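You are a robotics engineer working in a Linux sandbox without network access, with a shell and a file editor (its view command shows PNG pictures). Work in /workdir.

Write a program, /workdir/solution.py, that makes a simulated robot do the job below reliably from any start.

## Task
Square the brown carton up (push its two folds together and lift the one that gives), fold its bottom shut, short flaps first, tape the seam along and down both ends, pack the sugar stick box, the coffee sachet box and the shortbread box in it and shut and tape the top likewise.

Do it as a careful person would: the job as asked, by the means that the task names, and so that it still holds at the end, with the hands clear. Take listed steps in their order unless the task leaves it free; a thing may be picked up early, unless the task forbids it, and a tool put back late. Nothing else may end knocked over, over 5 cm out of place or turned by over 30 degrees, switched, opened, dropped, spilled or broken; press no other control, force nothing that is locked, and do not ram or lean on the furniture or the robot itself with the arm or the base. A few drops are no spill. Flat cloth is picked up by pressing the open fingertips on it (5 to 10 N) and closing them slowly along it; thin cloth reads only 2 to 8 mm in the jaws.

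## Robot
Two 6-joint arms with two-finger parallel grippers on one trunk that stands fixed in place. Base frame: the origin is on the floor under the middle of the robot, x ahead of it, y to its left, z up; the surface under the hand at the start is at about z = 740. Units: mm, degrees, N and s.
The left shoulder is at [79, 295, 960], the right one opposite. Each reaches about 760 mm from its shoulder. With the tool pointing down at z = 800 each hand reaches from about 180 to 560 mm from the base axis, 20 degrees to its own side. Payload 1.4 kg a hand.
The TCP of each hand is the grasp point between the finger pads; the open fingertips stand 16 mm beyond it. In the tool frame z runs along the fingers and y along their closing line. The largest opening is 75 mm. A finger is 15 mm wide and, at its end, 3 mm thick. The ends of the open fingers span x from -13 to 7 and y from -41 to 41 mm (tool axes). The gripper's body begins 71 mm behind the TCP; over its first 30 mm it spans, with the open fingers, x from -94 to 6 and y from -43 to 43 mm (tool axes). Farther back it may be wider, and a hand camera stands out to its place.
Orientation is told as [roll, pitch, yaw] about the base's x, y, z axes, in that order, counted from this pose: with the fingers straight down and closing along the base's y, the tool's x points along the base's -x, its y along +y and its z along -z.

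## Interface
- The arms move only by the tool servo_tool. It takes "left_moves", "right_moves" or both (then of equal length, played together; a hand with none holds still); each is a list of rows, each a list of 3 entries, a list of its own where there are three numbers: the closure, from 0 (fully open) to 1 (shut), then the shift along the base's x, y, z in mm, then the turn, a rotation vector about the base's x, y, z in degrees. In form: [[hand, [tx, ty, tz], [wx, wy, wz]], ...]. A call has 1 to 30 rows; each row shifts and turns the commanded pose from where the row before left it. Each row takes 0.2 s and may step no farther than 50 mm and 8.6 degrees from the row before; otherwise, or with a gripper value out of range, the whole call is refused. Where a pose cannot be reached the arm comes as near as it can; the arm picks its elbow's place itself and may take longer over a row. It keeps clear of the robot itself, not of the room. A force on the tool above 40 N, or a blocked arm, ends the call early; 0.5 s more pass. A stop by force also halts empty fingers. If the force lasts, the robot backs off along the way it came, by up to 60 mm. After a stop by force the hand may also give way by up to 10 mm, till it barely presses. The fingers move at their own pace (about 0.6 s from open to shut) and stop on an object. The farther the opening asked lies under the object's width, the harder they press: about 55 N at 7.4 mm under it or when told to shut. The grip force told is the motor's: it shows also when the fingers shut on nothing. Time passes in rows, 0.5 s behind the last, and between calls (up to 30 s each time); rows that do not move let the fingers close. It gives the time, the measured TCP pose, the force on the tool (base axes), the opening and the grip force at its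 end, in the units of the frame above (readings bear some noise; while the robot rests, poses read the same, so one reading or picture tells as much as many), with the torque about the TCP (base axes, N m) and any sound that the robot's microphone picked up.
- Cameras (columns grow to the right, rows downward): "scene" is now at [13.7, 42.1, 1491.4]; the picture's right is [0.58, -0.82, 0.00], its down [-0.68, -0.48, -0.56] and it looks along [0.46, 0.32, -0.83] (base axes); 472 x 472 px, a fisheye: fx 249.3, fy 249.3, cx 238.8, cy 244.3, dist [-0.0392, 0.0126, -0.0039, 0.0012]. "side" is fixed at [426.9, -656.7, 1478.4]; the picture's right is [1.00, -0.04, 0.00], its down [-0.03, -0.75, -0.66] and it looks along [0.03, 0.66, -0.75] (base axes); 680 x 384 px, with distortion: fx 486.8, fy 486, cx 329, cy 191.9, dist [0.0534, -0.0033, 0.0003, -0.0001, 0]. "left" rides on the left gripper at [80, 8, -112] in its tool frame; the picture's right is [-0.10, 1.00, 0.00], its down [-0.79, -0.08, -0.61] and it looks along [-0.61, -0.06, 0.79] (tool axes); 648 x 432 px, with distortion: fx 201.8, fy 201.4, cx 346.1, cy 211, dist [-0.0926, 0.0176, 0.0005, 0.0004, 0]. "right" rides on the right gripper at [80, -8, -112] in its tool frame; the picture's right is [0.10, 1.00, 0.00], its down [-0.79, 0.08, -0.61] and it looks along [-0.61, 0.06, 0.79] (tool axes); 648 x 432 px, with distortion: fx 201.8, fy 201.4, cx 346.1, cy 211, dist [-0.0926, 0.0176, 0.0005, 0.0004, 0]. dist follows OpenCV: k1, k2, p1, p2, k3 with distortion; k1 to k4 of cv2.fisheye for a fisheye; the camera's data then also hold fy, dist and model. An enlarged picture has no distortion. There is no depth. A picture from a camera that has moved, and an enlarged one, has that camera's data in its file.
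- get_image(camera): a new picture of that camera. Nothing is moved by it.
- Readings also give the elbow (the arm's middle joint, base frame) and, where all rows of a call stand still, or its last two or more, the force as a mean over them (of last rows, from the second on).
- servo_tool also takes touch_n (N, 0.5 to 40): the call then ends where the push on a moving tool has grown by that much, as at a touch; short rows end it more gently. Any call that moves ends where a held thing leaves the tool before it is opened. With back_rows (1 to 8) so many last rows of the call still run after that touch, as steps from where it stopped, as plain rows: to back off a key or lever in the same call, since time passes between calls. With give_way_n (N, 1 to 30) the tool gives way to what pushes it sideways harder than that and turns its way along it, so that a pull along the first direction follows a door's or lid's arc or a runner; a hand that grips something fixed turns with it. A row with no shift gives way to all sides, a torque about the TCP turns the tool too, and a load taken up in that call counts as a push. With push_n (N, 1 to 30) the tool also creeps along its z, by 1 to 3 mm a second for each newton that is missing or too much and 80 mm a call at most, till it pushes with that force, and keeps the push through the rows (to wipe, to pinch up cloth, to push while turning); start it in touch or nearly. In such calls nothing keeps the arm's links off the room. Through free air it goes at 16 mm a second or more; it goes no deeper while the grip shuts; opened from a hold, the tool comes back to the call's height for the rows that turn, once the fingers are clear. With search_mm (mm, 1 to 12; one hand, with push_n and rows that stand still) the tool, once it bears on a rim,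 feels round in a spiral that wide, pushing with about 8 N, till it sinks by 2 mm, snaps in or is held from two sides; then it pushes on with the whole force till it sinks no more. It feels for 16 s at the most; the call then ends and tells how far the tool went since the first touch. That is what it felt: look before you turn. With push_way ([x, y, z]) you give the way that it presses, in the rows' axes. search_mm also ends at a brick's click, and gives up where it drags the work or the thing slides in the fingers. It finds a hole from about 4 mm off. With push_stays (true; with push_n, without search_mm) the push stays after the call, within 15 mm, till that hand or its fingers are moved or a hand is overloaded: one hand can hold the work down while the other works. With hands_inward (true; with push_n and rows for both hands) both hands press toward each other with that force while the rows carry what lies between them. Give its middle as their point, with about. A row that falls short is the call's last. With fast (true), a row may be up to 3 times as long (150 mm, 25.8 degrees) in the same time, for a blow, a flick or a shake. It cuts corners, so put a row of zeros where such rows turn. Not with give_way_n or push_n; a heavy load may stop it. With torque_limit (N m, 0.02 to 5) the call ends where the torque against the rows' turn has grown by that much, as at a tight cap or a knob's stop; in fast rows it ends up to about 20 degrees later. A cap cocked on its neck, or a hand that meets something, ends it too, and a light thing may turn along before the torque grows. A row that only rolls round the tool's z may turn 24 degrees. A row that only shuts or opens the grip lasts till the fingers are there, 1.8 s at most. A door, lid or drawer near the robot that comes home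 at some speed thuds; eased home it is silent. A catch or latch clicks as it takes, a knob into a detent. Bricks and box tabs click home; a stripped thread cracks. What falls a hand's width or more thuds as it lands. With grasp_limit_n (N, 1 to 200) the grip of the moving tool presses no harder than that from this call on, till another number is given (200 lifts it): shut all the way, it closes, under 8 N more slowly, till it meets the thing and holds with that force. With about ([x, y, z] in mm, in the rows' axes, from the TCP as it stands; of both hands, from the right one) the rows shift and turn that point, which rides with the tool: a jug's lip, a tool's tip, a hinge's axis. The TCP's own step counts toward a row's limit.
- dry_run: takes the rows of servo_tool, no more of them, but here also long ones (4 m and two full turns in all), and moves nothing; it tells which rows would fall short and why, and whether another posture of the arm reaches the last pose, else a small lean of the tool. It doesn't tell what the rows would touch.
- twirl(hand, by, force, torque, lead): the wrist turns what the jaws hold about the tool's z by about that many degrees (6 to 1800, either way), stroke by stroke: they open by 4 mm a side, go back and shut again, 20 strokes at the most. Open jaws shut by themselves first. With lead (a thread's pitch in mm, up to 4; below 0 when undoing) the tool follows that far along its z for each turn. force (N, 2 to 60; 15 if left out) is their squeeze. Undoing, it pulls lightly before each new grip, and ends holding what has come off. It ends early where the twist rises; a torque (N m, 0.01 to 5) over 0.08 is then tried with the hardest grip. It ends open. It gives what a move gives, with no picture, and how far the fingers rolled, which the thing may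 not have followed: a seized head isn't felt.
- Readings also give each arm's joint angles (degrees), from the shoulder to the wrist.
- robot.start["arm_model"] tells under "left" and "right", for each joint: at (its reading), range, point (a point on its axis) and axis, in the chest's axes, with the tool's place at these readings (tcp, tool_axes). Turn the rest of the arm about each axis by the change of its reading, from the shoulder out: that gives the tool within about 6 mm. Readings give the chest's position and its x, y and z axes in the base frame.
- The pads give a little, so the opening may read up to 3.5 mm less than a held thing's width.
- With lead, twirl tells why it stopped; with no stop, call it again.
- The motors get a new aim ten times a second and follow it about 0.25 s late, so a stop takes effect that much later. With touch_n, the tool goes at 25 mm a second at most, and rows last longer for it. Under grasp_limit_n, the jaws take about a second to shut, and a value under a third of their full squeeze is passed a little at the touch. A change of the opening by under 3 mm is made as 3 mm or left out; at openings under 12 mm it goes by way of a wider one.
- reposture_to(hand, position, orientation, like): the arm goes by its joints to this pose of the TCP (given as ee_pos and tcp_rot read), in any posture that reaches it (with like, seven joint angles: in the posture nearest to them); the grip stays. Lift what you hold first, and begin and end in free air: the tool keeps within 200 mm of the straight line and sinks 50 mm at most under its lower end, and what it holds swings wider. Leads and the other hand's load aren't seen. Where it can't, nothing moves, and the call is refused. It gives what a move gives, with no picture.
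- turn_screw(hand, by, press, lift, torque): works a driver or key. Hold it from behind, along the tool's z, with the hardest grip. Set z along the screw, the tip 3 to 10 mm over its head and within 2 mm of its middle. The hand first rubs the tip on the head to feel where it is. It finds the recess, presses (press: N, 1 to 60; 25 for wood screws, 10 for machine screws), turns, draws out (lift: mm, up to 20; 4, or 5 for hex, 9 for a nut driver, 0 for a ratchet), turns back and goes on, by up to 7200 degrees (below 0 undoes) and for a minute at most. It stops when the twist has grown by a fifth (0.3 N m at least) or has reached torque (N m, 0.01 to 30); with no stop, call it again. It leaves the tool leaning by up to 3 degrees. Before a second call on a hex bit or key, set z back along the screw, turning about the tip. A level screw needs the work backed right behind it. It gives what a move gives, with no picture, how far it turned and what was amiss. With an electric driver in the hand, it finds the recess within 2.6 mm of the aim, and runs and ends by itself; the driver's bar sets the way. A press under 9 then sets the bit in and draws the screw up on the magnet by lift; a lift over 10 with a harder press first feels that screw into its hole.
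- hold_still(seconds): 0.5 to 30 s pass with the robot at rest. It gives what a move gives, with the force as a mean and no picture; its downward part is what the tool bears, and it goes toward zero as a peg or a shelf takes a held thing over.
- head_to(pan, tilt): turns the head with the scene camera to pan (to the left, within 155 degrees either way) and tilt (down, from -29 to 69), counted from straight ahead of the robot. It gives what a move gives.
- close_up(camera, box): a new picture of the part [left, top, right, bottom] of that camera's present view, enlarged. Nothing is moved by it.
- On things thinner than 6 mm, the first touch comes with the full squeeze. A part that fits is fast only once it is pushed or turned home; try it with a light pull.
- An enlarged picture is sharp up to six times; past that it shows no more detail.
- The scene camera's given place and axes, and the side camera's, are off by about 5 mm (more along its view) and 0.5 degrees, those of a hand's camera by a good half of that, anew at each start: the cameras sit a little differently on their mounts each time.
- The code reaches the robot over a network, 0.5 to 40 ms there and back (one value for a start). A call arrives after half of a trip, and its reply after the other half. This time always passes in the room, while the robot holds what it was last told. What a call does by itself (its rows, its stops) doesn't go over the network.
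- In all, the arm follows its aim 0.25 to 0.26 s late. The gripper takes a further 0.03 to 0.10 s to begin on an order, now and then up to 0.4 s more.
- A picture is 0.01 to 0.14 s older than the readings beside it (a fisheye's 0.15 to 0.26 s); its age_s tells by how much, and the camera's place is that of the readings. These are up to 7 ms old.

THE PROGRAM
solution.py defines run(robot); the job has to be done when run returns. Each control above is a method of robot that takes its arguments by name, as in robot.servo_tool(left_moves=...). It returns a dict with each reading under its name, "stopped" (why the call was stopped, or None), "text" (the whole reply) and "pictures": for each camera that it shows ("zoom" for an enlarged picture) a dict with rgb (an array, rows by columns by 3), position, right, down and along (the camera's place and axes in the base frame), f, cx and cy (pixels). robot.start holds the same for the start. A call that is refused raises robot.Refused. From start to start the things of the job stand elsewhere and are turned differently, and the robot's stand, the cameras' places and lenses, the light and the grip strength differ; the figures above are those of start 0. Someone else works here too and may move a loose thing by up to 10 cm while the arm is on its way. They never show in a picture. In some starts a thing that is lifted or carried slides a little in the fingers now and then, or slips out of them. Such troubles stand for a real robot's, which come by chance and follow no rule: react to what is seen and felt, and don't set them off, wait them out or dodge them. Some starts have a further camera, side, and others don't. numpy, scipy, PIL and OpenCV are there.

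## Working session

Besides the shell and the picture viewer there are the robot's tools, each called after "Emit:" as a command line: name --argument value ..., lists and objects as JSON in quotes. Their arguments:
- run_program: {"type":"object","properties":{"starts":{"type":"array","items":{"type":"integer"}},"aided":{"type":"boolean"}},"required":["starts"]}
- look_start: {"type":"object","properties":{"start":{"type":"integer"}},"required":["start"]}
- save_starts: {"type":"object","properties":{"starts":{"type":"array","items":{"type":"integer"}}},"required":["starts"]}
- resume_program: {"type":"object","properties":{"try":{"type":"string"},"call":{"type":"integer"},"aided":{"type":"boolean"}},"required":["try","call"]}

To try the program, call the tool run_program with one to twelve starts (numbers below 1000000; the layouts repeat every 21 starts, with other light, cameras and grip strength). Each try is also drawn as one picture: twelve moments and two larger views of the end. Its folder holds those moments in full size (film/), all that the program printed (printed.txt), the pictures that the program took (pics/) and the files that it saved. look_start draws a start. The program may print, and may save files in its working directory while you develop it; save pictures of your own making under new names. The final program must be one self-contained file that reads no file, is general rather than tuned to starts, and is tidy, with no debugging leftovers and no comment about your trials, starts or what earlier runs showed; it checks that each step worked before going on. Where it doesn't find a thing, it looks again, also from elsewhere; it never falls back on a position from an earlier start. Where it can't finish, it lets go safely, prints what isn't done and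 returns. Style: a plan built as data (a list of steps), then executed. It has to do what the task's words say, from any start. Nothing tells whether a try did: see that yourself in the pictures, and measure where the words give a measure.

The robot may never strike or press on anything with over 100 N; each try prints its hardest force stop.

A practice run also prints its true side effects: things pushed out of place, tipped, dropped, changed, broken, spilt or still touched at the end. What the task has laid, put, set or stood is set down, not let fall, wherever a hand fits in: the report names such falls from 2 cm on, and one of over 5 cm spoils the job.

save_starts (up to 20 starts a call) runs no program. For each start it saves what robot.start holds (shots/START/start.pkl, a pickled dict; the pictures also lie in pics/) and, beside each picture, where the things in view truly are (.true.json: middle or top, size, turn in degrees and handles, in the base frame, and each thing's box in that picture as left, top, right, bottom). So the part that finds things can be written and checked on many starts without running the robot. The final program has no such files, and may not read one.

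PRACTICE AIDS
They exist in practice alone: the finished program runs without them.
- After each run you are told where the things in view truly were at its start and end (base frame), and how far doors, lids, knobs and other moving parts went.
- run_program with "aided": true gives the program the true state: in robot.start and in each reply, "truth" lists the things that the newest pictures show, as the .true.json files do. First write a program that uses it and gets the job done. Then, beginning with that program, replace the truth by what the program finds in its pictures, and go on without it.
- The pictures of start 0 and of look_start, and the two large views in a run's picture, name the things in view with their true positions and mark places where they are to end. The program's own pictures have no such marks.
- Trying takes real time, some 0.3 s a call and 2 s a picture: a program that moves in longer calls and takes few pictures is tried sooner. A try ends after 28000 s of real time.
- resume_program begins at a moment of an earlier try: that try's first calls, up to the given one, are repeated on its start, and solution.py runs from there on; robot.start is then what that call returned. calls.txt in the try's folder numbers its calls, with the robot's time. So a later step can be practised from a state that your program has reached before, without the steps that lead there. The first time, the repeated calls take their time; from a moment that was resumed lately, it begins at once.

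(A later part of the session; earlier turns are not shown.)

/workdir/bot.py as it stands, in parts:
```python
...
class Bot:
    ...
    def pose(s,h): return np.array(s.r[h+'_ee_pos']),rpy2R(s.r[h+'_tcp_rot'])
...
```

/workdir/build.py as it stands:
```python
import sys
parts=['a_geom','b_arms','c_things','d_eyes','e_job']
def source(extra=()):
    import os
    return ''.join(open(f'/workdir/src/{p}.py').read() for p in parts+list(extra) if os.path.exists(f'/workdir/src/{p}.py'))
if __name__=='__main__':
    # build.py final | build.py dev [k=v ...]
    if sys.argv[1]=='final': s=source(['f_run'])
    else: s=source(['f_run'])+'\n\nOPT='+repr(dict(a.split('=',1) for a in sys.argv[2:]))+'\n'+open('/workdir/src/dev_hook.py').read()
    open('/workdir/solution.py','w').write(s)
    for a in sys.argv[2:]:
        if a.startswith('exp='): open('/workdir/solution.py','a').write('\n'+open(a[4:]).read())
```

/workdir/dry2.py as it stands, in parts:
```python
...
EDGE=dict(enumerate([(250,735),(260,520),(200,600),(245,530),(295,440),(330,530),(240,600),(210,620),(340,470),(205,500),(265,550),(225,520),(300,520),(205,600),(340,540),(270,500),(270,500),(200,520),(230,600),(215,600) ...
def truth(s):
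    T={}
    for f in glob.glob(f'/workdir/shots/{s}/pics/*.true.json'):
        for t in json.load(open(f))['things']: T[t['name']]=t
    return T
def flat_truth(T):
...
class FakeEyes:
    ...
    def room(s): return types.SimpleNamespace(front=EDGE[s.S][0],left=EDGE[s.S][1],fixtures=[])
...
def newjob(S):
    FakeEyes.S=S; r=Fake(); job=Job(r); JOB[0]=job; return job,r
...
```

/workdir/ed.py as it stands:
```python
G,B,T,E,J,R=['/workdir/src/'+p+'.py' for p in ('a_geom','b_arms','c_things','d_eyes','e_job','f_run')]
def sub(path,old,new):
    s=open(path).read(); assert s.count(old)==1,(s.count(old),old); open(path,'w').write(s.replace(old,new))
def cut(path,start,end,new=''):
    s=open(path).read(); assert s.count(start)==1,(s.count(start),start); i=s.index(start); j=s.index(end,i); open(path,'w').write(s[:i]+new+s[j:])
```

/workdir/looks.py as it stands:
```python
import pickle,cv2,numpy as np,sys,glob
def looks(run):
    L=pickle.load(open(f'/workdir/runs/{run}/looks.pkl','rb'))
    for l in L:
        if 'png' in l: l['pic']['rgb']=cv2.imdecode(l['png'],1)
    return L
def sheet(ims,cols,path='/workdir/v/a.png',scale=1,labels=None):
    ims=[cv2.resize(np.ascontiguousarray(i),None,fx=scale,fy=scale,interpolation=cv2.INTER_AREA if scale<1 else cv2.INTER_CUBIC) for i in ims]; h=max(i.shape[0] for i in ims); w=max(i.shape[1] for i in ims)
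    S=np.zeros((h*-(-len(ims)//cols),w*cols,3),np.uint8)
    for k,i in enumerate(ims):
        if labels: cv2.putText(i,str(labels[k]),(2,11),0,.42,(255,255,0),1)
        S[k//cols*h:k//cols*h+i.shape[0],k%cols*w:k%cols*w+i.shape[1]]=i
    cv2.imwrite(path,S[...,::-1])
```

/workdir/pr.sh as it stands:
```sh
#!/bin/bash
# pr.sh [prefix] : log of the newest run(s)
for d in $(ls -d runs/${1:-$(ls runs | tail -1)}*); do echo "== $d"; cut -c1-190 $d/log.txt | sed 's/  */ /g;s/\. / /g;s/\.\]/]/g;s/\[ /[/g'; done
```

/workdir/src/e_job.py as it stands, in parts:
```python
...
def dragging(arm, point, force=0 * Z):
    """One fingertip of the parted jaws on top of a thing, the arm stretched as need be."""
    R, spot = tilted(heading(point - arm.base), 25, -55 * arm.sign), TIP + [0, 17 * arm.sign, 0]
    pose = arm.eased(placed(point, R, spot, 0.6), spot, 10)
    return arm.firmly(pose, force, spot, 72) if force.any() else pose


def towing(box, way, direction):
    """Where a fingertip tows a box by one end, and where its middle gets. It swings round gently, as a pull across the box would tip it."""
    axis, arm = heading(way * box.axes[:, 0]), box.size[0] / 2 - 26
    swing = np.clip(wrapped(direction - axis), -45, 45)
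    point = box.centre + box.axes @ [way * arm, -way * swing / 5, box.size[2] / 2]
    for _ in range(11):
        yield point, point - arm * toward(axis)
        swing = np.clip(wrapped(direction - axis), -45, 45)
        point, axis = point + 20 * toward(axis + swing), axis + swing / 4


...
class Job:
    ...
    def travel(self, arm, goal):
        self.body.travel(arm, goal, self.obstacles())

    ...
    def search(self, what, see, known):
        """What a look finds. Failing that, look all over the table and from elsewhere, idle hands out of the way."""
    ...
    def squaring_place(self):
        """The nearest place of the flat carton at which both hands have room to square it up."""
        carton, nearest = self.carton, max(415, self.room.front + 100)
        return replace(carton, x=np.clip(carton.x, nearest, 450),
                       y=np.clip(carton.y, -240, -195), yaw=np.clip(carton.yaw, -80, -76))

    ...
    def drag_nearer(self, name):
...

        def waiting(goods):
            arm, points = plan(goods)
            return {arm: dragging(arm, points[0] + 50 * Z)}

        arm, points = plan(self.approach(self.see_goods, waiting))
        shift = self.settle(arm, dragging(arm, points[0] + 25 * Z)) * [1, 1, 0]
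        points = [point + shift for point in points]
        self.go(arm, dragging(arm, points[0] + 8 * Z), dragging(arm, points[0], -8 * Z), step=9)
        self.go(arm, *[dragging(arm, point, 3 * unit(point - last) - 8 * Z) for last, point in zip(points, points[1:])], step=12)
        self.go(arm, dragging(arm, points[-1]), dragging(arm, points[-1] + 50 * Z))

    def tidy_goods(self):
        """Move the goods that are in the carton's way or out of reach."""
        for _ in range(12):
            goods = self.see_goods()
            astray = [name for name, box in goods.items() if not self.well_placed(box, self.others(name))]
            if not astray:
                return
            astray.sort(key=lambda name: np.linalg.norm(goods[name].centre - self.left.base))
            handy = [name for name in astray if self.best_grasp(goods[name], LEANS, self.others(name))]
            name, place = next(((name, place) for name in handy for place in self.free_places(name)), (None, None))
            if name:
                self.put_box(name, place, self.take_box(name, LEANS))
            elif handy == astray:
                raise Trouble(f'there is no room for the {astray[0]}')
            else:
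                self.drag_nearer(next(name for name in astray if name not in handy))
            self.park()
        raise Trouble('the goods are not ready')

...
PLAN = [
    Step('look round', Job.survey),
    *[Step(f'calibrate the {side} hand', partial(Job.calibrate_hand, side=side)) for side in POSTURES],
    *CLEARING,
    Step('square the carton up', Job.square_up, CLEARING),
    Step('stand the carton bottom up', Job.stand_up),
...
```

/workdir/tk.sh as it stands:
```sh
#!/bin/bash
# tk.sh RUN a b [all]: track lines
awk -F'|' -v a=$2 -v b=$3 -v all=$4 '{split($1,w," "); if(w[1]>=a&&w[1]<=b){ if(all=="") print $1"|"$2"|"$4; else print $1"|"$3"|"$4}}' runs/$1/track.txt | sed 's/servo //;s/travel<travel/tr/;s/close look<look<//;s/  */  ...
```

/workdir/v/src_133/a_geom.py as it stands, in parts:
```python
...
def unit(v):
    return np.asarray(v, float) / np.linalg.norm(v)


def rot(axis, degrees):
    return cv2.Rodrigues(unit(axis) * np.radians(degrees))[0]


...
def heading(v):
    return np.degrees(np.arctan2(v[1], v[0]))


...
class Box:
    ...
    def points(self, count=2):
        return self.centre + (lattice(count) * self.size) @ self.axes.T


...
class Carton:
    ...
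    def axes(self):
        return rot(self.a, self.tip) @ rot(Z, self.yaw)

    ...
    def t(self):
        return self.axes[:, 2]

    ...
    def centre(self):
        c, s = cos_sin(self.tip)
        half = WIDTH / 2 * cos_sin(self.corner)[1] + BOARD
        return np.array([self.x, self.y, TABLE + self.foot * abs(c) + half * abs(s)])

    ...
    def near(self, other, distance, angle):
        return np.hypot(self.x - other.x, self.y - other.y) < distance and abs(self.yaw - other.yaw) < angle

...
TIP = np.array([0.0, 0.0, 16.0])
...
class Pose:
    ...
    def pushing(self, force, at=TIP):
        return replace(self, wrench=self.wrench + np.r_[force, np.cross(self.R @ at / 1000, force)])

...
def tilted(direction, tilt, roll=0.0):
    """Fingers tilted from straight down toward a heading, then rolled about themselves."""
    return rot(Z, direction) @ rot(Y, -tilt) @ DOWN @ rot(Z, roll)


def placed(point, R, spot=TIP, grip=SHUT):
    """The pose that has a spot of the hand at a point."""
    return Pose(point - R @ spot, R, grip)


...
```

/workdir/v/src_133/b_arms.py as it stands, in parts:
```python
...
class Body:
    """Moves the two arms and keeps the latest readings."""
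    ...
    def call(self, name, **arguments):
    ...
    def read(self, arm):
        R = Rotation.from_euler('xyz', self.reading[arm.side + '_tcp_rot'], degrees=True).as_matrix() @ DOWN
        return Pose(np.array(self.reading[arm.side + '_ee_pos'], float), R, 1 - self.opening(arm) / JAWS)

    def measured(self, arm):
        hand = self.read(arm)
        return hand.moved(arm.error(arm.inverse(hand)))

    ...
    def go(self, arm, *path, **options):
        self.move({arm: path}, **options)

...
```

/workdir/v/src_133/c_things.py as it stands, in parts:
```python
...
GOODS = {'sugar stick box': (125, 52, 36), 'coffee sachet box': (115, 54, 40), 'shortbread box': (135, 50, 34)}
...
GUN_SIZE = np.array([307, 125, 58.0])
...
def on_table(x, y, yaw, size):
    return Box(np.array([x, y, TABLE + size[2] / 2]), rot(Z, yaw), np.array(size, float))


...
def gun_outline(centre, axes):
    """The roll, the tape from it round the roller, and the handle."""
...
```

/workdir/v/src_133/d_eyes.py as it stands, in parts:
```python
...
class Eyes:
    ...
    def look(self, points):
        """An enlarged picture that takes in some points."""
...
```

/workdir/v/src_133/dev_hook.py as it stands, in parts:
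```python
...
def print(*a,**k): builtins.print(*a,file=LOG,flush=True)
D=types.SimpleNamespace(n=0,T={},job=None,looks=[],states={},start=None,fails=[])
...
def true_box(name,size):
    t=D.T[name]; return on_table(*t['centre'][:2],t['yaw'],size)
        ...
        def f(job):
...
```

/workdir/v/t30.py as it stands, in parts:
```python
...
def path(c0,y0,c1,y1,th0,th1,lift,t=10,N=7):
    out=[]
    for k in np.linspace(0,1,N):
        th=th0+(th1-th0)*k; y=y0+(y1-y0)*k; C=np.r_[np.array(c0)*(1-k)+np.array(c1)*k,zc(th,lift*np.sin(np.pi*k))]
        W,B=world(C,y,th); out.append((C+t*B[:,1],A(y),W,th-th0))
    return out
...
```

Emit:
resume_program --try "134_start35" --call 101 --aided true

```text
start 35: the program ran to its end; ended at 395 s after 119 calls; force stops 0; side effects: none; picture: runs/135_start35/film.png
truly, at the start (base frame, mm): brown carton middle [502.0, -170.0, 742.0], turned -94.0 degrees; sugar stick box middle [718.0, -134.0, 758.0], turned -38.0 degrees; brown carton inside top [458.0, -166.0, 828.0], turned -94.0 degrees; coffee sachet box middle [550.0, 93.0, 760.0], turned -94.0 degrees; shortbread box middle [672.0, 132.0, 757.0], turned 129.0 degrees; brown carton front bottom flap middle [408.0, -162.0, 742.0], turned to 0.0 degrees (shut 90.0, open 0.0); brown carton left bottom flap middle [415.0, -128.0, 749.0], turned to 0.0 degrees (shut 90.0, open 0.0); brown carton back bottom flap middle [395.0, -332.0, 752.0], turned to 0.0 degrees (shut 90.0, open 0.0); brown carton right bottom flap middle [397.0, -367.0, 745.0], turned to -0.0 degrees (shut 90.0, open 0.0); brown carton left wall middle [505.0, -135.0, 749.0], turned to 2.0 degrees (shut 90.0, open 0.0); brown carton back wall middle [489.0, -339.0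, 752.0], turned to 178.0 degrees (shut 90.0, open 0.0); brown carton right wall middle [486.0, -374.0, 745.0], turned to 2.0 degrees (shut 90.0, open 0.0); brown carton front top flap middle [596.0, -177.0, 742.0], turned to 0.0 degrees (shut 90.0, open 0.0); brown carton left top flap middle [594.0, -142.0, 749.0], turned to 0.0 degrees (shut 90.0, open 0.0); brown carton back top flap middle [582.0, -346.0, 752.0], turned to 0.0 degrees (shut 90.0, open 0.0); brown carton right top flap middle [576.0, -381.0, 745.0], turned to -0.0 degrees (shut 90.0, open 0.0)
truly, at the end (base frame, mm): brown carton middle [502.0, -170.0, 742.0], turned -94.0 degrees; sugar stick box middle [696.0, -8.0, 758.0], turned -54.0 degrees; brown carton inside top [458.0, -166.0, 828.0], turned -94.0 degrees; coffee sachet box middle [410.0, 198.0, 760.0], turned -89.0 degrees; shortbread box middle [562.0, 179.0, 757.0], turned -180.0 degrees; brown carton right bottom flap middle [397.0, -367.0, 745.0], turned to -0.0 degrees (shut 90.0, open 0.0); brown carton back bottom flap middle [395.0, -332.0, 752.0], turned to 0.0 degrees (shut 90.0, open 0.0); brown carton right wall middle [486.0, -374.0, 745.0], turned to 2.0 degrees (shut 90.0, open 0.0); brown carton back wall middle [489.0, -339.0, 752.0], turned to 178.0 degrees (shut 90.0, open 0.0); brown carton right top flap middle [576.0, -381.0, 745.0], turned to -0.0 degrees (shut 90.0, open 0.0); brown carton back top flap middle [582.0, -346.0, 752.0], turned to 0.0 degrees (shut 90.0, open 0.0); red tape gun middle [624.0, -615.0, 769.0], turned 37.0 degrees
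truly, parts that move: brown carton front bottom flap turns from 90 (shut) to 0 (open) degrees: 0 at the start, 0 to 0 on the way, 0 at the end; brown carton left bottom flap turns from 90 (shut) to 0 (open) degrees: 0 at the start, 0 to 0 on the way, 0 at the end; brown carton back bottom flap turns from 90 (shut) to 0 (open) degrees: 0 at the start, 0 to 0 on the way, 0 at the end; brown carton right bottom flap turns from 90 (shut) to 0 (open) degrees: -0 at the start, -0 to -0 on the way, -0 at the end; brown carton left wall turns from 90 (shut) to 0 (open) degrees: 2 at the start, 2 to 2 on the way, 2 at the end; brown carton back wall turns from 90 (shut) to 0 (open) degrees: 178 at the start, 178 to 178 on the way, 178 at the end; brown carton right wall turns from 90 (shut) to 0 (open) degrees: 2 at the start, 2 to 2 on the way, 2 at the end; brown carton front top flap turns from 90 (shut) to 0 (open) degrees: 0 at the start, 0 to 0 on the way, 0 at the end
0 troubles | SystemError | stops 0
```

```bash
cd /workdir; grep tow runs/135_start35/log.txt | cut -c1-150; cd runs/135_start35; python3 - <<'E'
import sys,glob,cv2; sys.path.insert(0,'/workdir')
from looks import sheet
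F=sorted(glob.glob('h*.png'),key=lambda f:int(f[1:-4])); F=[F[i] for i in (0,3,6,9) if i<len(F)]
sheet([cv2.imread(f)[120:330,220:470,::-1] for f in F],4,scale=1.6,labels=F)
E
```

```text
  tow 124 left tip [103. -79. -18.] [635.0, 41.0, 757.0] 134.0 0 F [ 0.  0. -8.] [-15.6, 3.6, 4.7]
  tow 126 left tip [271. -27. -19.] [635.0, 41.0, 757.0] 134.0 0 F [-2.6  1.5 -8. ] [2.4, -0.4, -0.8]
  tow 128 left tip [236. -52.  63.] [635.0, 41.0, 757.0] 134.0 0 F [0. 0. 0.] [-0.8, -0.4, -2.5]
  tow 152 right tip [-44. -15.  15.] [718.0, -134.0, 758.0] -38.0 0 F [ 0.   0.  -7.9] [-8.7, -2.5, 8.5]
  tow 154 right tip [-103.  -21.  -17.] [697.0, -10.0, 758.0] -55.0 0 F [-0.5  2.5 -6.9] [-8.0, -5.8, 5.0]
  tow 156 right tip [-90.  -5.  59.] [697.0, -10.0, 758.0] -55.0 0 F [0. 0. 0.] [-12.2, -8.6, -0.9]
  tow 182 left tip [-38.   3.  18.] [697.0, -10.0, 758.0] -55.0 0 F [ 0.   0.  -7.3] [8.8, -4.1, 5.6]
  tow 184 left tip [-243. -117.  -19.] [696.0, -9.0, 758.0] -55.0 0 F [-2.7  1.3 -8. ] [10.2, -4.8, -1.6]
  tow 186 left tip [-211.  -94.   63.] [696.0, -9.0, 758.0] -55.0 0 F [0. 0. 0.] [1.4, 0.1, -2.8]
  tow 196 left tip [-38.   5.  17.] [696.0, -9.0, 758.0] -55.0 0 F [ 0.   0.  -7.3] [-2.3, 1.7, 7.6]
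  tow 198 left tip [-245. -112.  -19.] [696.0, -9.0, 758.0] -54.0 0 F [-2.7  1.3 -8. ] [8.1, -4.4, -2.3]
  tow 200 left tip [-214.  -92.   63.] [696.0, -9.0, 758.0] -54.0 0 F [0. 0. 0.] [-0.4, 0.5, -5.6]
  tow 209 left tip [-35.   6.  18.] [696.0, -9.0, 758.0] -54.0 0 F [ 0.   0.  -7.3] [-4.5, 1.8, 8.5]
  tow 211 left tip [-243. -112.  -20.] [696.0, -8.0, 758.0] -54.0 0 F [-2.7  1.3 -8. ] [5.2, -3.2, -0.3]
  tow 213 left tip [-211.  -90.   63.] [696.0, -8.0, 758.0] -54.0 0 F [0. 0. 0.] [-1.3, 0.2, -3.7]
```

View /workdir/v/a.png

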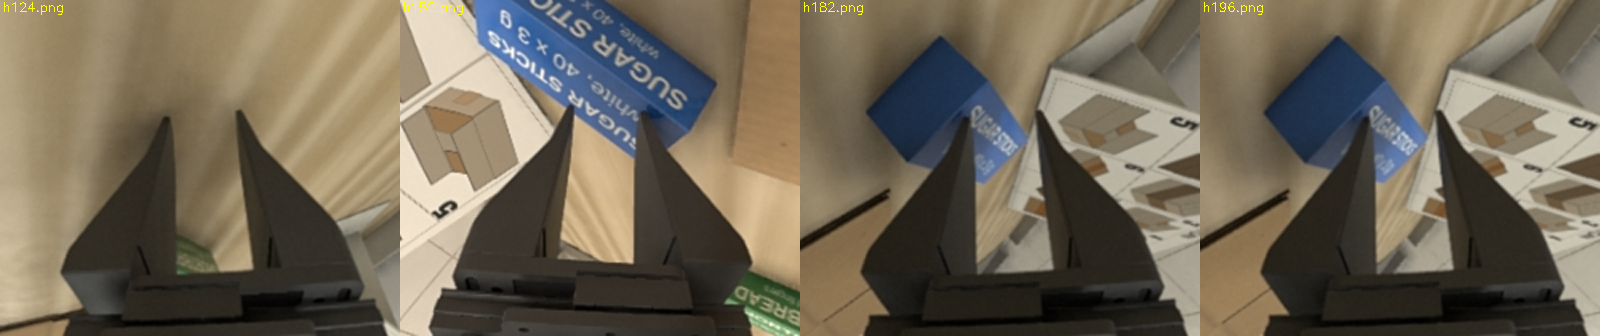

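```bash
cd /workdir; cat > v/x1.py <<'E'
def exp(job):
    b=job.body; arm=job.left; name='coffee sachet box'
    def now():
        b.call('get_image',camera='left'); return true_box(name,GOODS[name])
    job.eyes.look(on_table(550,93,0,(300,300,40)).points()); first=True
    for label,roll,grip,spot in (('lower55',55,.6,TIP-17*Y),('flat',0,.7,TIP+7*X),('shut0',0,1,TIP+7*X),('shut55',55,1,TIP),('pad',25,0,TIP+37*Y+7*X)):
        out=[]
        for N in (2.5,4,6,8):
            box=true_box(name,GOODS[name]) if first else now(); ax=box.axes[:,0]*np.sign(box.axes[1,0]); way=1 if box.centre[1]<105 else -1
            if label=='pad': way=way
            P=box.centre+box.size[2]/2*Z+(40*ax*(1 if (tilted(-20,45,roll)@Y)[1]<0 else -1) if label=='pad' else 0)
            def at(p,f=0*Z): return placed(p,tilted(heading(p-arm.base),45,roll),spot,grip).pushing(f,spot)
            if first: job.travel(arm,at(P+50*Z)); first=False
            job.go(arm,at(P+30*Z)); job.go(arm,at(P+6*Z),at(P,-N*Z),step=8); job.go(arm,at(P+way*35*ax,way*ax*.6*(N+1)-N*Z),step=6)
            tip=b.measured(arm); b2=now(); out.append(f"N{N}: tip {((tip.p+tip.R@spot-P)@ax*way):.0f} z{(tip.p+tip.R@spot-P)[2]:.0f} box {((b2.centre-box.centre)@ax*way):.0f}")
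            job.go(arm,at(tip.p+tip.R@spot),at(tip.p+tip.R@spot+40*Z))
        print(label,' | '.join(out))
PLAN[3].action=exp
E
python3 build.py dev resume=134_start35 steps=1 retry=0 exp=v/x1.py
```

```text
(no output)
```

Emit:
resume_program --try "134_start35" --call 101 --aided true

```text
start 35: the program ran to its end; ended at 295 s after 127 calls; force stops 0; side effects: none; picture: runs/136_start35/film.png
truly, at the start (base frame, mm): brown carton middle [502.0, -170.0, 742.0], turned -94.0 degrees; sugar stick box middle [718.0, -134.0, 758.0], turned -38.0 degrees; brown carton inside top [458.0, -166.0, 828.0], turned -94.0 degrees; coffee sachet box middle [550.0, 93.0, 760.0], turned -94.0 degrees; shortbread box middle [672.0, 132.0, 757.0], turned 129.0 degrees; brown carton front bottom flap middle [408.0, -162.0, 742.0], turned to 0.0 degrees (shut 90.0, open 0.0); brown carton left bottom flap middle [415.0, -128.0, 749.0], turned to 0.0 degrees (shut 90.0, open 0.0); brown carton back bottom flap middle [395.0, -332.0, 752.0], turned to 0.0 degrees (shut 90.0, open 0.0); brown carton right bottom flap middle [397.0, -367.0, 745.0], turned to -0.0 degrees (shut 90.0, open 0.0); brown carton left wall middle [505.0, -135.0, 749.0], turned to 2.0 degrees (shut 90.0, open 0.0); brown carton back wall middle [489.0, -339.0, 752.0], turned to 178.0 degrees (shut 90.0, open 0.0); brown carton right wall middle [486.0, -374.0, 745.0], turned to 2.0 degrees (shut 90.0, open 0.0); brown carton front top flap middle [596.0, -177.0, 742.0], turned to 0.0 degrees (shut 90.0, open 0.0); brown carton left top flap middle [594.0, -142.0, 749.0], turned to 0.0 degrees (shut 90.0, open 0.0); brown carton back top flap middle [582.0, -346.0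, 752.0], turned to 0.0 degrees (shut 90.0, open 0.0); brown carton right top flap middle [576.0, -381.0, 745.0], turned to -0.0 degrees (shut 90.0, open 0.0)
truly, at the end (base frame, mm): brown carton middle [502.0, -170.0, 742.0], turned -94.0 degrees; sugar stick box middle [718.0, -134.0, 758.0], turned -38.0 degrees; brown carton inside top [458.0, -166.0, 828.0], turned -94.0 degrees; coffee sachet box middle [645.0, 93.0, 760.0], turned -94.0 degrees; shortbread box middle [726.0, 46.0, 757.0], turned 118.0 degrees; brown carton left top flap middle [594.0, -142.0, 749.0], turned to 0.0 degrees (shut 90.0, open 0.0); brown carton left wall middle [505.0, -135.0, 749.0], turned to 2.0 degrees (shut 90.0, open 0.0); brown carton front top flap middle [596.0, -177.0, 742.0], turned to 0.0 degrees (shut 90.0, open 0.0); brown carton left bottom flap middle [415.0, -128.0, 749.0], turned to 0.0 degrees (shut 90.0, open 0.0); brown carton front bottom flap middle [408.0, -162.0, 742.0], turned to 0.0 degrees (shut 90.0, open 0.0); brown carton right bottom flap middle [397.0, -367.0, 745.0], turned to -0.0 degrees (shut 90.0, open 0.0); brown carton back bottom flap middle [395.0, -332.0, 752.0], turned to 0.0 degrees (shut 90.0, open 0.0); brown carton right wall middle [486.0, -374.0, 745.0], turned to 2.0 degrees (shut 90.0, open 0.0); brown carton back top flap middle [582.0, -346.0, 752.0], turned to 0.0 degrees (shut 90.0, open 0.0); brown carton back wall middle [489.0, -339.0, 752.0], turned to 178.0 degrees (shut 90.0, open 0.0); brown carton right top flap middle [576.0, -381.0, 745.0], turned to -0.0 degrees (shut 90.0, open 0.0)
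truly, parts that move: brown carton front bottom flap turns from 90 (shut) to 0 (open) degrees: 0 at the start, 0 to 0 on the way, 0 at the end; brown carton left bottom flap turns from 90 (shut) to 0 (open) degrees: 0 at the start, 0 to 0 on the way, 0 at the end; brown carton back bottom flap turns from 90 (shut) to 0 (open) degrees: 0 at the start, 0 to 0 on the way, 0 at the end; brown carton right bottom flap turns from 90 (shut) to 0 (open) degrees: -0 at the start, -0 to -0 on the way, -0 at the end; brown carton left wall turns from 90 (shut) to 0 (open) degrees: 2 at the start, 2 to 2 on the way, 2 at the end; brown carton back wall turns from 90 (shut) to 0 (open) degrees: 178 at the start, 178 to 178 on the way, 178 at the end; brown carton right wall turns from 90 (shut) to 0 (open) degrees: 2 at the start, 2 to 2 on the way, 2 at the end; brown carton front top flap turns from 90 (shut) to 0 (open) degrees: 0 at the start, 0 to 0 on the way, 0 at the end
0 troubles | 3 #223 t=295 set the goods ready: (496,-254) yaw - | stops 0
```

```bash
cd /workdir; ./pr.sh | cut -c1-200
```

```text
== runs/136_start35
resumed 134_start35 101
lower55 N2.5: tip 39 z-3 box 35 | N4: tip 46 z-3 box 45 | N6: tip 54 z-4 box 34 | N8: tip 67 z-3 box 30
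flat N2.5: tip 40 z-5 box 29 | N4: tip 44 z-5 box 42 | N6: tip 45 z-7 box 43 | N8: tip 68 z-6 box 37
shut0 N2.5: tip 39 z-6 box 31 | N4: tip 47 z-6 box 44 | N6: tip 61 z-6 box 9 | N8: tip 80 z-45 box 11
shut55 N2.5: tip 47 z-2 box 8 | N4: tip 61 z-12 box 1 | N6: tip 69 z-17 box 5 | N8: tip 78 z-24 box 6
pad N2.5: tip 41 z-5 box 30 | N4: tip 44 z-5 box 39 | N6: tip 47 z-6 box 38 | N8: tip 73 z-28 box 38
3 #223 t=295 set the goods ready: (496,-254) yaw -95 tip 90 al 2 
```

```bash
cd /workdir; cat > v/p1.py <<'E'
import sys; sys.path.insert(0,'/workdir')
from ed import *
sub(J,"box.size[0] / 2 - 26","box.size[0] / 2 - 38")
sub(J,"dragging(arm, points[0], -8 * Z), step=9)","dragging(arm, points[0], -4 * Z), step=9)")
sub(J,"3 * unit(point - last) - 8 * Z)","1.5 * unit(point - last) - 4 * Z)")
E
python3 v/p1.py; cat > v/x1.py <<'E'
_m1=Body.move
def _m2(s,paths,**k):
    _m1(s,paths,**k); f=sys._getframe(2)
    if f.f_code.co_name=='drag_nearer' and list(paths)[0].pose.wrench.any():
        a=list(paths)[0]; r=s.call('get_image',camera=a.side); cv2.imwrite(f'h{D.n}.png',r['pictures'][a.side]['rgb'][...,::-1]); m=s.measured(a); t=D.T[f.f_locals['name']]
        print('  tow',D.n,a.side,'tip',((m.p+m.R@(TIP+[0,17*a.sign,0])-t['centre'])@rot(Z,t['yaw'])).round(),t['centre'],t['yaw'],t['tilt'],'F',a.pose.wrench[:3],'err',(m.p-a.pose.p).round())
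Body.move=_m2
_dn=Job.drag_nearer; _c=[0]
def dn(job,name):
    _c[0]+=1
    if _c[0]>6: raise SystemError
    _dn(job,name)
Job.drag_nearer=dn
E
python3 build.py dev resume=134_start35 steps=1 retry=0 exp=v/x1.py
```

```text
(no output)
```

Emit:
resume_program --try "134_start35" --call 101 --aided true

```text
start 35: the program ran to its end; ended at 313 s after 88 calls; force stops 0; side effects: none; picture: runs/137_start35/film.png
truly, at the start (base frame, mm): brown carton middle [502.0, -170.0, 742.0], turned -94.0 degrees; sugar stick box middle [718.0, -134.0, 758.0], turned -38.0 degrees; brown carton inside top [458.0, -166.0, 828.0], turned -94.0 degrees; coffee sachet box middle [550.0, 93.0, 760.0], turned -94.0 degrees; shortbread box middle [672.0, 132.0, 757.0], turned 129.0 degrees; brown carton front bottom flap middle [408.0, -162.0, 742.0], turned to 0.0 degrees (shut 90.0, open 0.0); brown carton left bottom flap middle [415.0, -128.0, 749.0], turned to 0.0 degrees (shut 90.0, open 0.0); brown carton back bottom flap middle [395.0, -332.0, 752.0], turned to 0.0 degrees (shut 90.0, open 0.0); brown carton right bottom flap middle [397.0, -367.0, 745.0], turned to -0.0 degrees (shut 90.0, open 0.0); brown carton left wall middle [505.0, -135.0, 749.0], turned to 2.0 degrees (shut 90.0, open 0.0); brown carton back wall middle [489.0, -339.0, 752.0], turned to 178.0 degrees (shut 90.0, open 0.0); brown carton right wall middle [486.0, -374.0, 745.0], turned to 2.0 degrees (shut 90.0, open 0.0); brown carton front top flap middle [596.0, -177.0, 742.0], turned to 0.0 degrees (shut 90.0, open 0.0); brown carton left top flap middle [594.0, -142.0, 749.0], turned to 0.0 degrees (shut 90.0, open 0.0); brown carton back top flap middle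 [582.0, -346.0, 752.0], turned to 0.0 degrees (shut 90.0, open 0.0); brown carton right top flap middle [576.0, -381.0, 745.0], turned to -0.0 degrees (shut 90.0, open 0.0)
truly, at the end (base frame, mm): brown carton middle [494.0, -167.0, 742.0], turned -91.0 degrees; sugar stick box middle [521.0, 94.0, 758.0], turned -40.0 degrees; brown carton inside top [449.0, -166.0, 828.0], turned -91.0 degrees; coffee sachet box middle [410.0, 198.0, 760.0], turned -89.0 degrees; shortbread box middle [586.0, 206.0, 757.0], turned -179.0 degrees; brown carton right bottom flap middle [401.0, -371.0, 745.0], turned to -0.0 degrees (shut 90.0, open 0.0); brown carton back bottom flap middle [398.0, -336.0, 752.0], turned to 0.0 degrees (shut 90.0, open 0.0); brown carton right wall middle [491.0, -372.0, 745.0], turned to 2.0 degrees (shut 90.0, open 0.0); brown carton back wall middle [492.0, -337.0, 752.0], turned to 178.0 degrees (shut 90.0, open 0.0); brown carton right top flap middle [581.0, -373.0, 745.0], turned to -0.0 degrees (shut 90.0, open 0.0); brown carton back top flap middle [586.0, -338.0, 752.0], turned to 0.0 degrees (shut 90.0, open 0.0); red tape gun middle [624.0, -615.0, 769.0], turned 37.0 degrees; brown carton front bottom flap middle [400.0, -166.0, 742.0], turned to 0.0 degrees (shut 90.0, open 0.0)
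truly, parts that move: brown carton front bottom flap turns from 90 (shut) to 0 (open) degrees: 0 at the start, 0 to 0 on the way, 0 at the end; brown carton left bottom flap turns from 90 (shut) to 0 (open) degrees: 0 at the start, 0 to 0 on the way, 0 at the end; brown carton back bottom flap turns from 90 (shut) to 0 (open) degrees: 0 at the start, 0 to 0 on the way, 0 at the end; brown carton right bottom flap turns from 90 (shut) to 0 (open) degrees: -0 at the start, -0 to -0 on the way, -0 at the end; brown carton left wall turns from 90 (shut) to 0 (open) degrees: 2 at the start, 2 to 2 on the way, 2 at the end; brown carton back wall turns from 90 (shut) to 0 (open) degrees: 178 at the start, 178 to 178 on the way, 178 at the end; brown carton right wall turns from 90 (shut) to 0 (open) degrees: 2 at the start, 2 to 2 on the way, 2 at the end; brown carton front top flap turns from 90 (shut) to 0 (open) degrees: 0 at the start, 0 to 0 on the way, 0 at the end
0 troubles | 3 #184 t=313 set the goods ready: (493,-252) yaw - | stops 0
```

```bash
cd /workdir; ./pr.sh | cut -c1-200 | grep -v "^ *File\|^ *[a-z_]*(" | head -30
```

```text
== runs/137_start35
resumed 134_start35 101
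 tow 125 left tip [85 -88 -6] [635.0, 41.0, 757.0] 134.0 0 F [0 0 -4] err [-14 3 -24]
 tow 127 left tip [213 -14 -6] [635.0, 41.0, 757.0] 134.0 0 F [-1.4 0.4 -4 ] err [-21 7 -24]
 see 130 goods sho moved [-35.9 -90.7]
 tow 152 right tip [-30 -11 17] [719.0, -133.0, 758.0] -38.0 0 F [0 0 -4] err [-3 -1 -1]
 tow 154 right tip [-42 -11 18] [638.0, 26.0, 758.0] -54.0 0 F [-0.7 1.3 -4 ] err [2 -3 0]
 see 158 goods sug moved [-78.4 159.7]
 tow 179 left tip [-30 2 17] [638.0, 27.0, 758.0] -54.0 0 F [0 0 -4] err [-4 3 -1]
 tow 181 left tip [-42 -3 15] [521.0, 94.0, 758.0] -40.0 0 F [-1.4 0.6 -4 ] err [5 0 -2]
 see 184 goods sug moved [-115.8 67.3]
3 #184 t=313 set the goods ready: (493,-252) yaw -91 tip 90 al 2 
```

```bash
cd /workdir; ./tk.sh 134_start27 121 127 | cut -c1-160;  ./tk.sh 134_start27 148 170 all | sed 's/sug.*sho[^ ]* //' | cut -c1-140; ./tk.sh 134_start26 153 172 all | sed 's/red\[[^ ]* //;s/tidy_goods//' | cut -c1-150 | grep -v park; ./tk.sh 134_start35 930 934 | cut -c1-160
```

```text
121 carton | (451,-194) yaw -80 tip 90 al 2 | l[438,-71,806]30 r[472,-324,808]29
122 tr<approach | (451,-194) yaw -80 tip 90 al 2 | l[411,30,793]0 r[472,-324,808]29
123 tr<approach | (451,-194) yaw -80 tip 90 al 2 | l[411,30,793]0 r[492,-411,797]0
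124 carton | (451,-194) yaw -80 tip 90 al 2 | l[411,30,793]0 r[492,-411,797]0
125 square_up | (451,-194) yaw -80 tip 90 al 2 | l[409,31,763]0 r[487,-408,786]0
126 square_up | (451,-194) yaw -80 tip 90 al 2 | l[408,37,752]0 r[493,-410,758]0
127 square_up | (448,-178) yaw -80 tip 90 al 2 | l[408,36,752]0 r[487,-379,758]0
148 tr<approach | red[533,-487,769]16 | l[335,56,1189]75 r[260,-521,980]75
149 tr<approach | red[533,-487,769]16 | l[255,-23,933]75 r[260,-521,980]75
150 carton | red[533,-487,769]16? | l[255,-23,933]75 r[260,-521,980]75
151 hook_flap<stand_up | red[533,-487,769]16? | l[451,-34,1053]75 r[260,-521,980]75
152 shut_on_flap<hook_flap<stand_up | red[533,-487,769]16? | l[436,-39,1030]3 r[260,-521,980]75
153 stand_up | red[533,-487,769]16? | l[471,11,1014]3 r[260,-521,980]75
154 stand_up | red[533,-487,769]16? | l[471,10,1004]3 r[260,-521,980]75
155 leave_flap<stand_up | red[533,-487,769]16? | l[427,49,1047]34 r[260,-521,980]75
156 tr<park | red[533,-487,769]16 | l[262,521,979]75 r[260,-521,980]75
157 carton | red[533,-487,769]16 | l[262,521,979]75 r[260,-521,980]75
158 gun | red[533,-487,769]16 | l[262,521,979]75 r[260,-521,980]75
159 gun | red[533,-487,769]16 | l[262,521,979]75 r[260,-521,980]75
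160 tr<approach | red[533,-487,769]16 | l[262,521,979]75 r[442,-529,830]75
161 gun | red[533,-487,769]16 | l[262,521,979]75 r[442,-529,830]75
162 take_gun<move_gun<lay_gun_ready | red[533,-487,769]16 | l[262,521,979]75 r[493,-515,770]75
163 take_gun<move_gun<lay_gun_ready | red[534,-488,769]17 | l[262,521,979]75 r[494,-515,771]22
164 move_gun<lay_gun_ready | red[458,-429,770]55 | l[262,521,979]75 r[446,-472,773]22
165 leave_gun<move_gun<lay_gun_ready | red[458,-429,769]55 | l[262,521,979]75 r[443,-472,844]60
166 tr<park | red[458,-429,769]55 | l[262,521,979]75 r[262,-519,979]75
167 gun | red[458,-429,769]55 | l[262,521,979]75 r[262,-519,979]75
168 carton | red[458,-429,769]55 | l[262,521,979]75 r[262,-519,979]75
169 tr<approach | red[458,-429,769]55 | l[357,60,1319]75 r[261,-520,979]75
170 tr<approach | red[458,-429,769]55 | l[435,34,1047]75 r[261,-520,979]75
153 goods | sug[461,227,758]-180 cof[611,162,760]102 sho[543,298,757]135 | l[260,519,980]75 r[260,-518,980]75
154 goods | sug[461,227,758]-180 cof[611,162,760]102 sho[543,298,757]135 | l[260,519,980]75 r[260,-518,980]75
155 tr<approach | sug[461,227,758]-180 cof[611,162,760]102 sho[543,298,757]135 | l[453,225,846]75 r[259,-519,980]75
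156 goods | sug[461,227,758]-180 cof[611,162,760]102 sho[543,298,757]135 | l[453,225,846]75 r[259,-519,980]75
157 take_box< | sug[461,227,758]-180 cof[611,162,760]102 sho[543,298,757]135 | l[454,225,815]75 r[259,-519,980]75
158 goods | sug[461,227,758]-180 cof[611,162,760]102 sho[543,298,757]135 | l[454,225,815]75 r[259,-519,980]75
159 take_box< | sug[461,227,758]-180 cof[611,162,760]102 sho[543,298,757]135 | l[455,225,771]75 r[259,-519,980]75
160 take_box< | sug[461,227,758]-180 cof[611,162,760]102 sho[543,298,757]135 | l[454,224,769]52 r[259,-519,980]75
161 take_box< | sug[459,227,823]-180 cof[611,162,760]102 sho[543,298,757]135 | l[454,226,836]52 r[260,-519,980]75
162 tr<put_box | sug[422,341,827]-91 cof[611,162,760]102 sho[543,298,757]135 | l[416,340,839]52 r[260,-519,980]75
163 settle<set_box_down<put_box | sug[423,341,806]-91 cof[611,162,760]102 sho[543,298,757]135 | l[417,340,817]52 r[260,-519,980]75
164 settle<set_box_down<put_box | sug[421,343,801]-91 cof[611,162,760]102 sho[543,298,757]135 | l[415,343,813]52 r[260,-519,980]75
165 set_box_down<put_box< | sug[419,344,758]-91 cof[611,162,760]102 sho[543,298,757]135 | l[412,343,769]52 r[260,-519,980]75
166 set_box_down<put_box< | sug[419,344,758]-91 cof[611,162,760]102 sho[543,298,757]135 | l[413,341,809]65 r[260,-519,980]75
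168 goods | sug[419,344,758]-91 cof[611,162,760]102 sho[543,298,757]135 | l[261,519,979]75 r[260,-519,980]75
169 goods | sug[419,344,758]-91 cof[611,162,760]102 sho[543,298,757]135 | l[261,519,979]75 r[260,-519,980]75
170 tr<approach | sug[419,344,758]-91 cof[611,162,760]102 sho[543,298,757]135 | l[611,168,849]75 r[260,-519,980]75
171 goods | sug[419,344,758]-91 cof[611,162,760]102 sho[543,298,757]135 | l[611,168,849]75 r[260,-519,980]75
172 get_i post_mortem | sug[419,344,758]-91 cof[611,162,760]102 sho[543,298,757]135 | l[611,168,849]75 r[260,-519,980]75
930 push_flap<press_front_flap<fold_long_flaps | (443,-82) yaw -35 l89 r84 f44 | l[403,45,991]3 r[467,-152,984]0
931 push_flap<press_front_flap<fold_long_flaps | (442,-83) yaw -35 l89 r85 f49 | l[402,43,991]3 r[468,-151,981]0
932 push_flap<press_front_flap<fold_long_flaps | (436,-88) yaw -36 l90 r89 f83 | l[402,41,991]3 r[468,-146,949]0
933 push_flap<press_front_flap<fold_long_flaps | (434,-92) yaw -37 l90 r90 f90 | l[399,39,991]3 r[465,-150,938]0
934 push_flap<press_front_flap<fold_long_flaps | (434,-92) yaw -37 l90 r90 f90 | l[402,42,991]3 r[466,-152,938]0
```

```bash
cd /workdir; python3 v/e1.py 134_start27:13:16:158 ev
```

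```text
== 134_start27
13 gun [ 524.8 -455.  769. ] err [ 1.8 2. -0.6] 0.2s
16 gun [ 522.1 -454.5 769. ] err [-0.9 2.5 0.1] 0.2s
158 gun [ 531.4 -485.2 769. ] err [-1.6 1.8 -0.3] 0.2s
```

View /workdir/v/a.png

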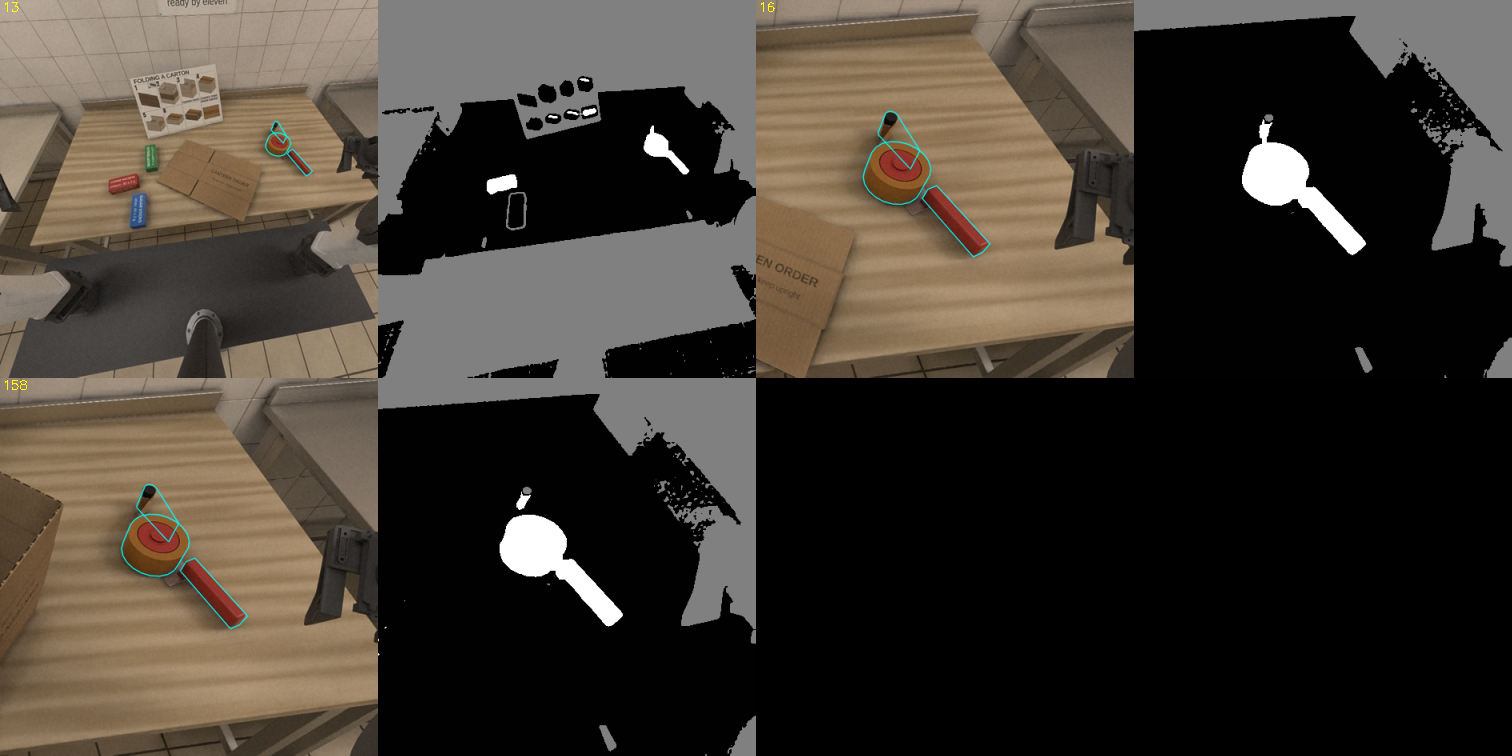

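```bash
cd /workdir; awk -F'|' '{match($3,/red\[[^ ]*/); k=substr($3,RSTART,RLENGTH); sub(/\?/,"",k); if(k!=p) print $1,$2,k,$4; p=k}' runs/134_start27/track.txt | head -6 | cut -c1-170; ./tk.sh 134_start27 102 121 | cut -c1-130; for r in runs/13[034]_*; do python3 - $r <<'E'
import sys,re
L=[re.search(r'red\[(-?\d+),(-?\d+),\d+\](-?\d+)',l) for l in open(sys.argv[1]+'/track.txt')]; T=open(sys.argv[1]+'/track.txt').read().split('\n')
A=[tuple(map(int,m.groups())) for m in L if m]; i=next((i for i,l in enumerate(T) if 'take_gun' in l),None)
print(sys.argv[1][5:],A[0],tuple(map(int,L[i-1].groups())) if i else '',A[-1],end='; ')
E
done
```

```text
3 servo travel<travel<park   ?  red[523,-457,769]17  l[259,519,979]75 r[261,-519,979]75
123 servo travel<travel<approach   (451,-194) yaw -80 tip 90 al 2   red[525,-465,769]21  l[411,30,793]0 r[492,-411,797]0
125 servo square_up   (451,-194) yaw -80 tip 90 al 2   red[530,-476,769]22  l[409,31,763]0 r[487,-408,786]0
126 servo square_up   (451,-194) yaw -80 tip 90 al 2   red[533,-487,769]16  l[408,37,752]0 r[493,-410,758]0
163 servo take_gun<move_gun<lay_gun_ready   (442,-83) yaw -41 al 87 ?  red[534,-488,769]17  l[262,521,979]75 r[494,-515,771]22
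164 servo move_gun<lay_gun_ready   (442,-83) yaw -41 al 87 ?  red[458,-429,770]55  l[262,521,979]75 r[446,-472,773]22
102 goods | (446,-86) yaw -123 tip 90 al 2 | l[257,519,977]75 r[261,-515,978]75
103 carton | (446,-86) yaw -123 tip 90 al 2 | l[257,519,977]75 r[261,-515,978]75
104 carton | (446,-86) yaw -123 tip 90 al 2 | l[257,519,977]75 r[261,-515,978]75
105 tr<approach | (446,-86) yaw -123 tip 90 al 2 | l[521,18,816]30 r[261,-515,978]75
106 repos stay<anchor<travel | (446,-86) yaw -123 tip 90 al 2 | l[521,19,814]30 r[261,-515,978]75
107 tr<approach | (446,-86) yaw -123 tip 90 al 2 | l[521,19,814]30 r[388,-195,814]29
108 repos stay<anchor<travel | (446,-86) yaw -123 tip 90 al 2 | l[521,19,814]30 r[387,-195,811]29
109 carton | (446,-86) yaw -123 tip 90 al 2 | l[521,19,814]30 r[387,-195,811]29
110 together<slide_carton | (446,-86) yaw -123 tip 90 al 2 | l[517,22,772]30 r[382,-197,772]29
111 together<slide_carton | (448,-184) yaw -87 tip 90 al 2 | l[436,-75,773]30 r[479,-326,773]29
112 together<slide_carton | (448,-184) yaw -87 tip 90 al 2 | l[437,-71,806]30 r[470,-324,808]29
113 carton | (448,-184) yaw -87 tip 90 al 2 | l[437,-71,806]30 r[470,-324,808]29
114 carton | (448,-184) yaw -87 tip 90 al 2 | l[437,-71,806]30 r[470,-324,808]29
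115 tr<approach | (448,-184) yaw -87 tip 90 al 2 | l[452,-61,810]30 r[470,-324,808]29
116 carton | (448,-184) yaw -87 tip 90 al 2 | l[452,-61,810]30 r[470,-324,808]29
117 together<slide_carton | (448,-184) yaw -87 tip 90 al 2 | l[448,-59,772]30 r[454,-315,772]29
118 together<slide_carton | (451,-194) yaw -80 tip 90 al 2 | l[433,-74,773]30 r[474,-326,773]30
119 together<slide_carton | (451,-194) yaw -80 tip 90 al 2 | l[438,-71,806]30 r[472,-324,808]29
120 carton | (451,-194) yaw -80 tip 90 al 2 | l[438,-71,806]30 r[472,-324,808]29
121 carton | (451,-194) yaw -80 tip 90 al 2 | l[438,-71,806]30 r[472,-324,808]29
130_start11 (540, -490, 9) (540, -490, 9) (537, -489, 8); 130_start12 (549, -466, 10) (552, -477, 5) (455, -428, 56); 130_start14 (624, -615, 37)  (624, -615, 37); 130_start15 (613, -579, -1) (613, -579, -1) (610, -587, -1); 130_start16 (453, -605, 5) (453, -605, 5) (457, -610, 6); 130_start17 (528, -543, 3) (528, -543, 3) (480, -561, 83); 133_start12 (549, -466, 10) (553, -478, 5) (554, -479, 5); 133_start14 (624, -615, 37)  (624, -615, 37); 133_start17 (528, -543, 3) (528, -543, 3) (523, -545, 3); 133_start18 (619, -524, 4) (619, -524, 4) (615, -525, 3); 133_start19 (474, -510, 14) (470, -516, 14) (467, -429, 56); 133_start20 (537, -660, -12) (537, -660, -12) (542, -661, -11); 134_start21 (614, -422, 4) (614, -422, 4) (619, -430, 3); 134_start23 (427, -492, 31) (424, -506, 31) (425, -509, 31); 134_start26 (632, -603, 9) (632, -603, 9) (633, -599, 9); 134_start27 (523, -457, 17) (533, -487, 16) (533, -491, 16); 134_start35 (624, -615, 37) (624, -615, 37) (632, -613, 30); 134_start40 (474, -510, 14) (472, -514, 13) (472, -512, 12); 
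```

```bash
cd /workdir/v; cat > t2.py <<'E'
import sys,re; sys.path.insert(0,'/workdir')
from dry2 import *
G={}
for f in sorted(glob.glob('/workdir/runs/1*/track.txt')):
    s=int(f.split('start')[1].split('/')[0])%21; m=re.search(r'red\[(-?\d+),(-?\d+),\d+\](-?\d+)',open(f).read())
    if m and 'resumed' not in open(f.replace('track','log')).read(): G[s]=tuple(map(int,m.groups()))
for s in range(21):
    job,r=newjob(s); T=truth(s); job.room=job.eyes.room(); job.carton=flat_truth(T)
    if s not in G:
        if 'red tape gun' not in T: print(s,'?'); continue
        G[s]=(*T['red tape gun']['centre'][:2],T['red tape gun']['yaw'])
    g=on_table(*G[s],GUN_SIZE); P=np.concatenate(gun_outline(g.centre,g.axes)); place=job.squaring_place()
    L=(P-place.centre)@np.c_[place.a,np.cross(Z,place.a)]; near=L[(L[:,1]>-40)&(L[:,1]<100)]
    print(s,G[s],'left',EDGE[s][1],'place',round(place.x),round(place.y),round(place.yaw),'gun u: lifter zone',near[:,0].min().round() if len(near) else '-','all',L[abs(L[:,1])<145][:,0].min().round() if (abs(L[:,1])<145).any() else '-')
E
python3 t2.py
```

```text
0 (614, -422, 4) left 735 place 415 -195 -80 gun u: lifter zone 251.0 all 247.0
1 (602, -469, 18) left 520 place 450 -195 -80 gun u: lifter zone 257.0 all 229.0
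2 (427, -492, 31) left 600 place 415 -195 -80 gun u: lifter zone 220.0 all 220.0
3 (549, -466, 10) left 530 place 450 -195 -80 gun u: lifter zone 222.0 all 222.0
4 (555, -651, 9) left 440 place 450 -240 -80 gun u: lifter zone 361.0 all 361.0
5 (632, -603, 9) left 530 place 450 -240 -80 gun u: lifter zone 395.0 all 330.0
6 (523, -457, 17) left 600 place 446 -195 -80 gun u: lifter zone 205.0 all 205.0
7 (581, -503, -1) left 620 place 450 -195 -80 gun u: lifter zone 276.0 all 271.0
8 (499, -632, 16) left 470 place 450 -240 -80 gun u: lifter zone 329.0 all 329.0
9 (558, -596, 20) left 500 place 415 -240 -77 gun u: lifter zone 312.0 all 312.0
10 (459, -502, -10) left 550 place 429 -195 -80 gun u: lifter zone 258.0 all 258.0
11 (540, -490, 9) left 520 place 415 -222 -80 gun u: lifter zone 226.0 all 224.0
12 (549, -466, 10) left 520 place 450 -195 -80 gun u: lifter zone 222.0 all 222.0
13 (449, -516, 10) left 600 place 415 -195 -80 gun u: lifter zone 260.0 all 260.0
14 (624, -615, 37) left 540 place 450 -240 -80 gun u: lifter zone 337.0 all 322.0
15 (613, -579, -1) left 500 place 450 -204 -76 gun u: lifter zone 354.0 all 351.0
16 (453, -605, 5) left 500 place 450 -231 -80 gun u: lifter zone 310.0 all 310.0
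17 (528, -543, 3) left 520 place 415 -195 -80 gun u: lifter zone 305.0 all 305.0
18 (619, -524, 4) left 600 place 415 -195 -80 gun u: lifter zone 352.0 all 318.0
19 (474, -510, 14) left 600 place 450 -213 -76 gun u: lifter zone 231.0 all 231.0
20 (537, -660, -12) left 460 place 450 -195 -76 gun u: lifter zone 427.0 all 427.0
```

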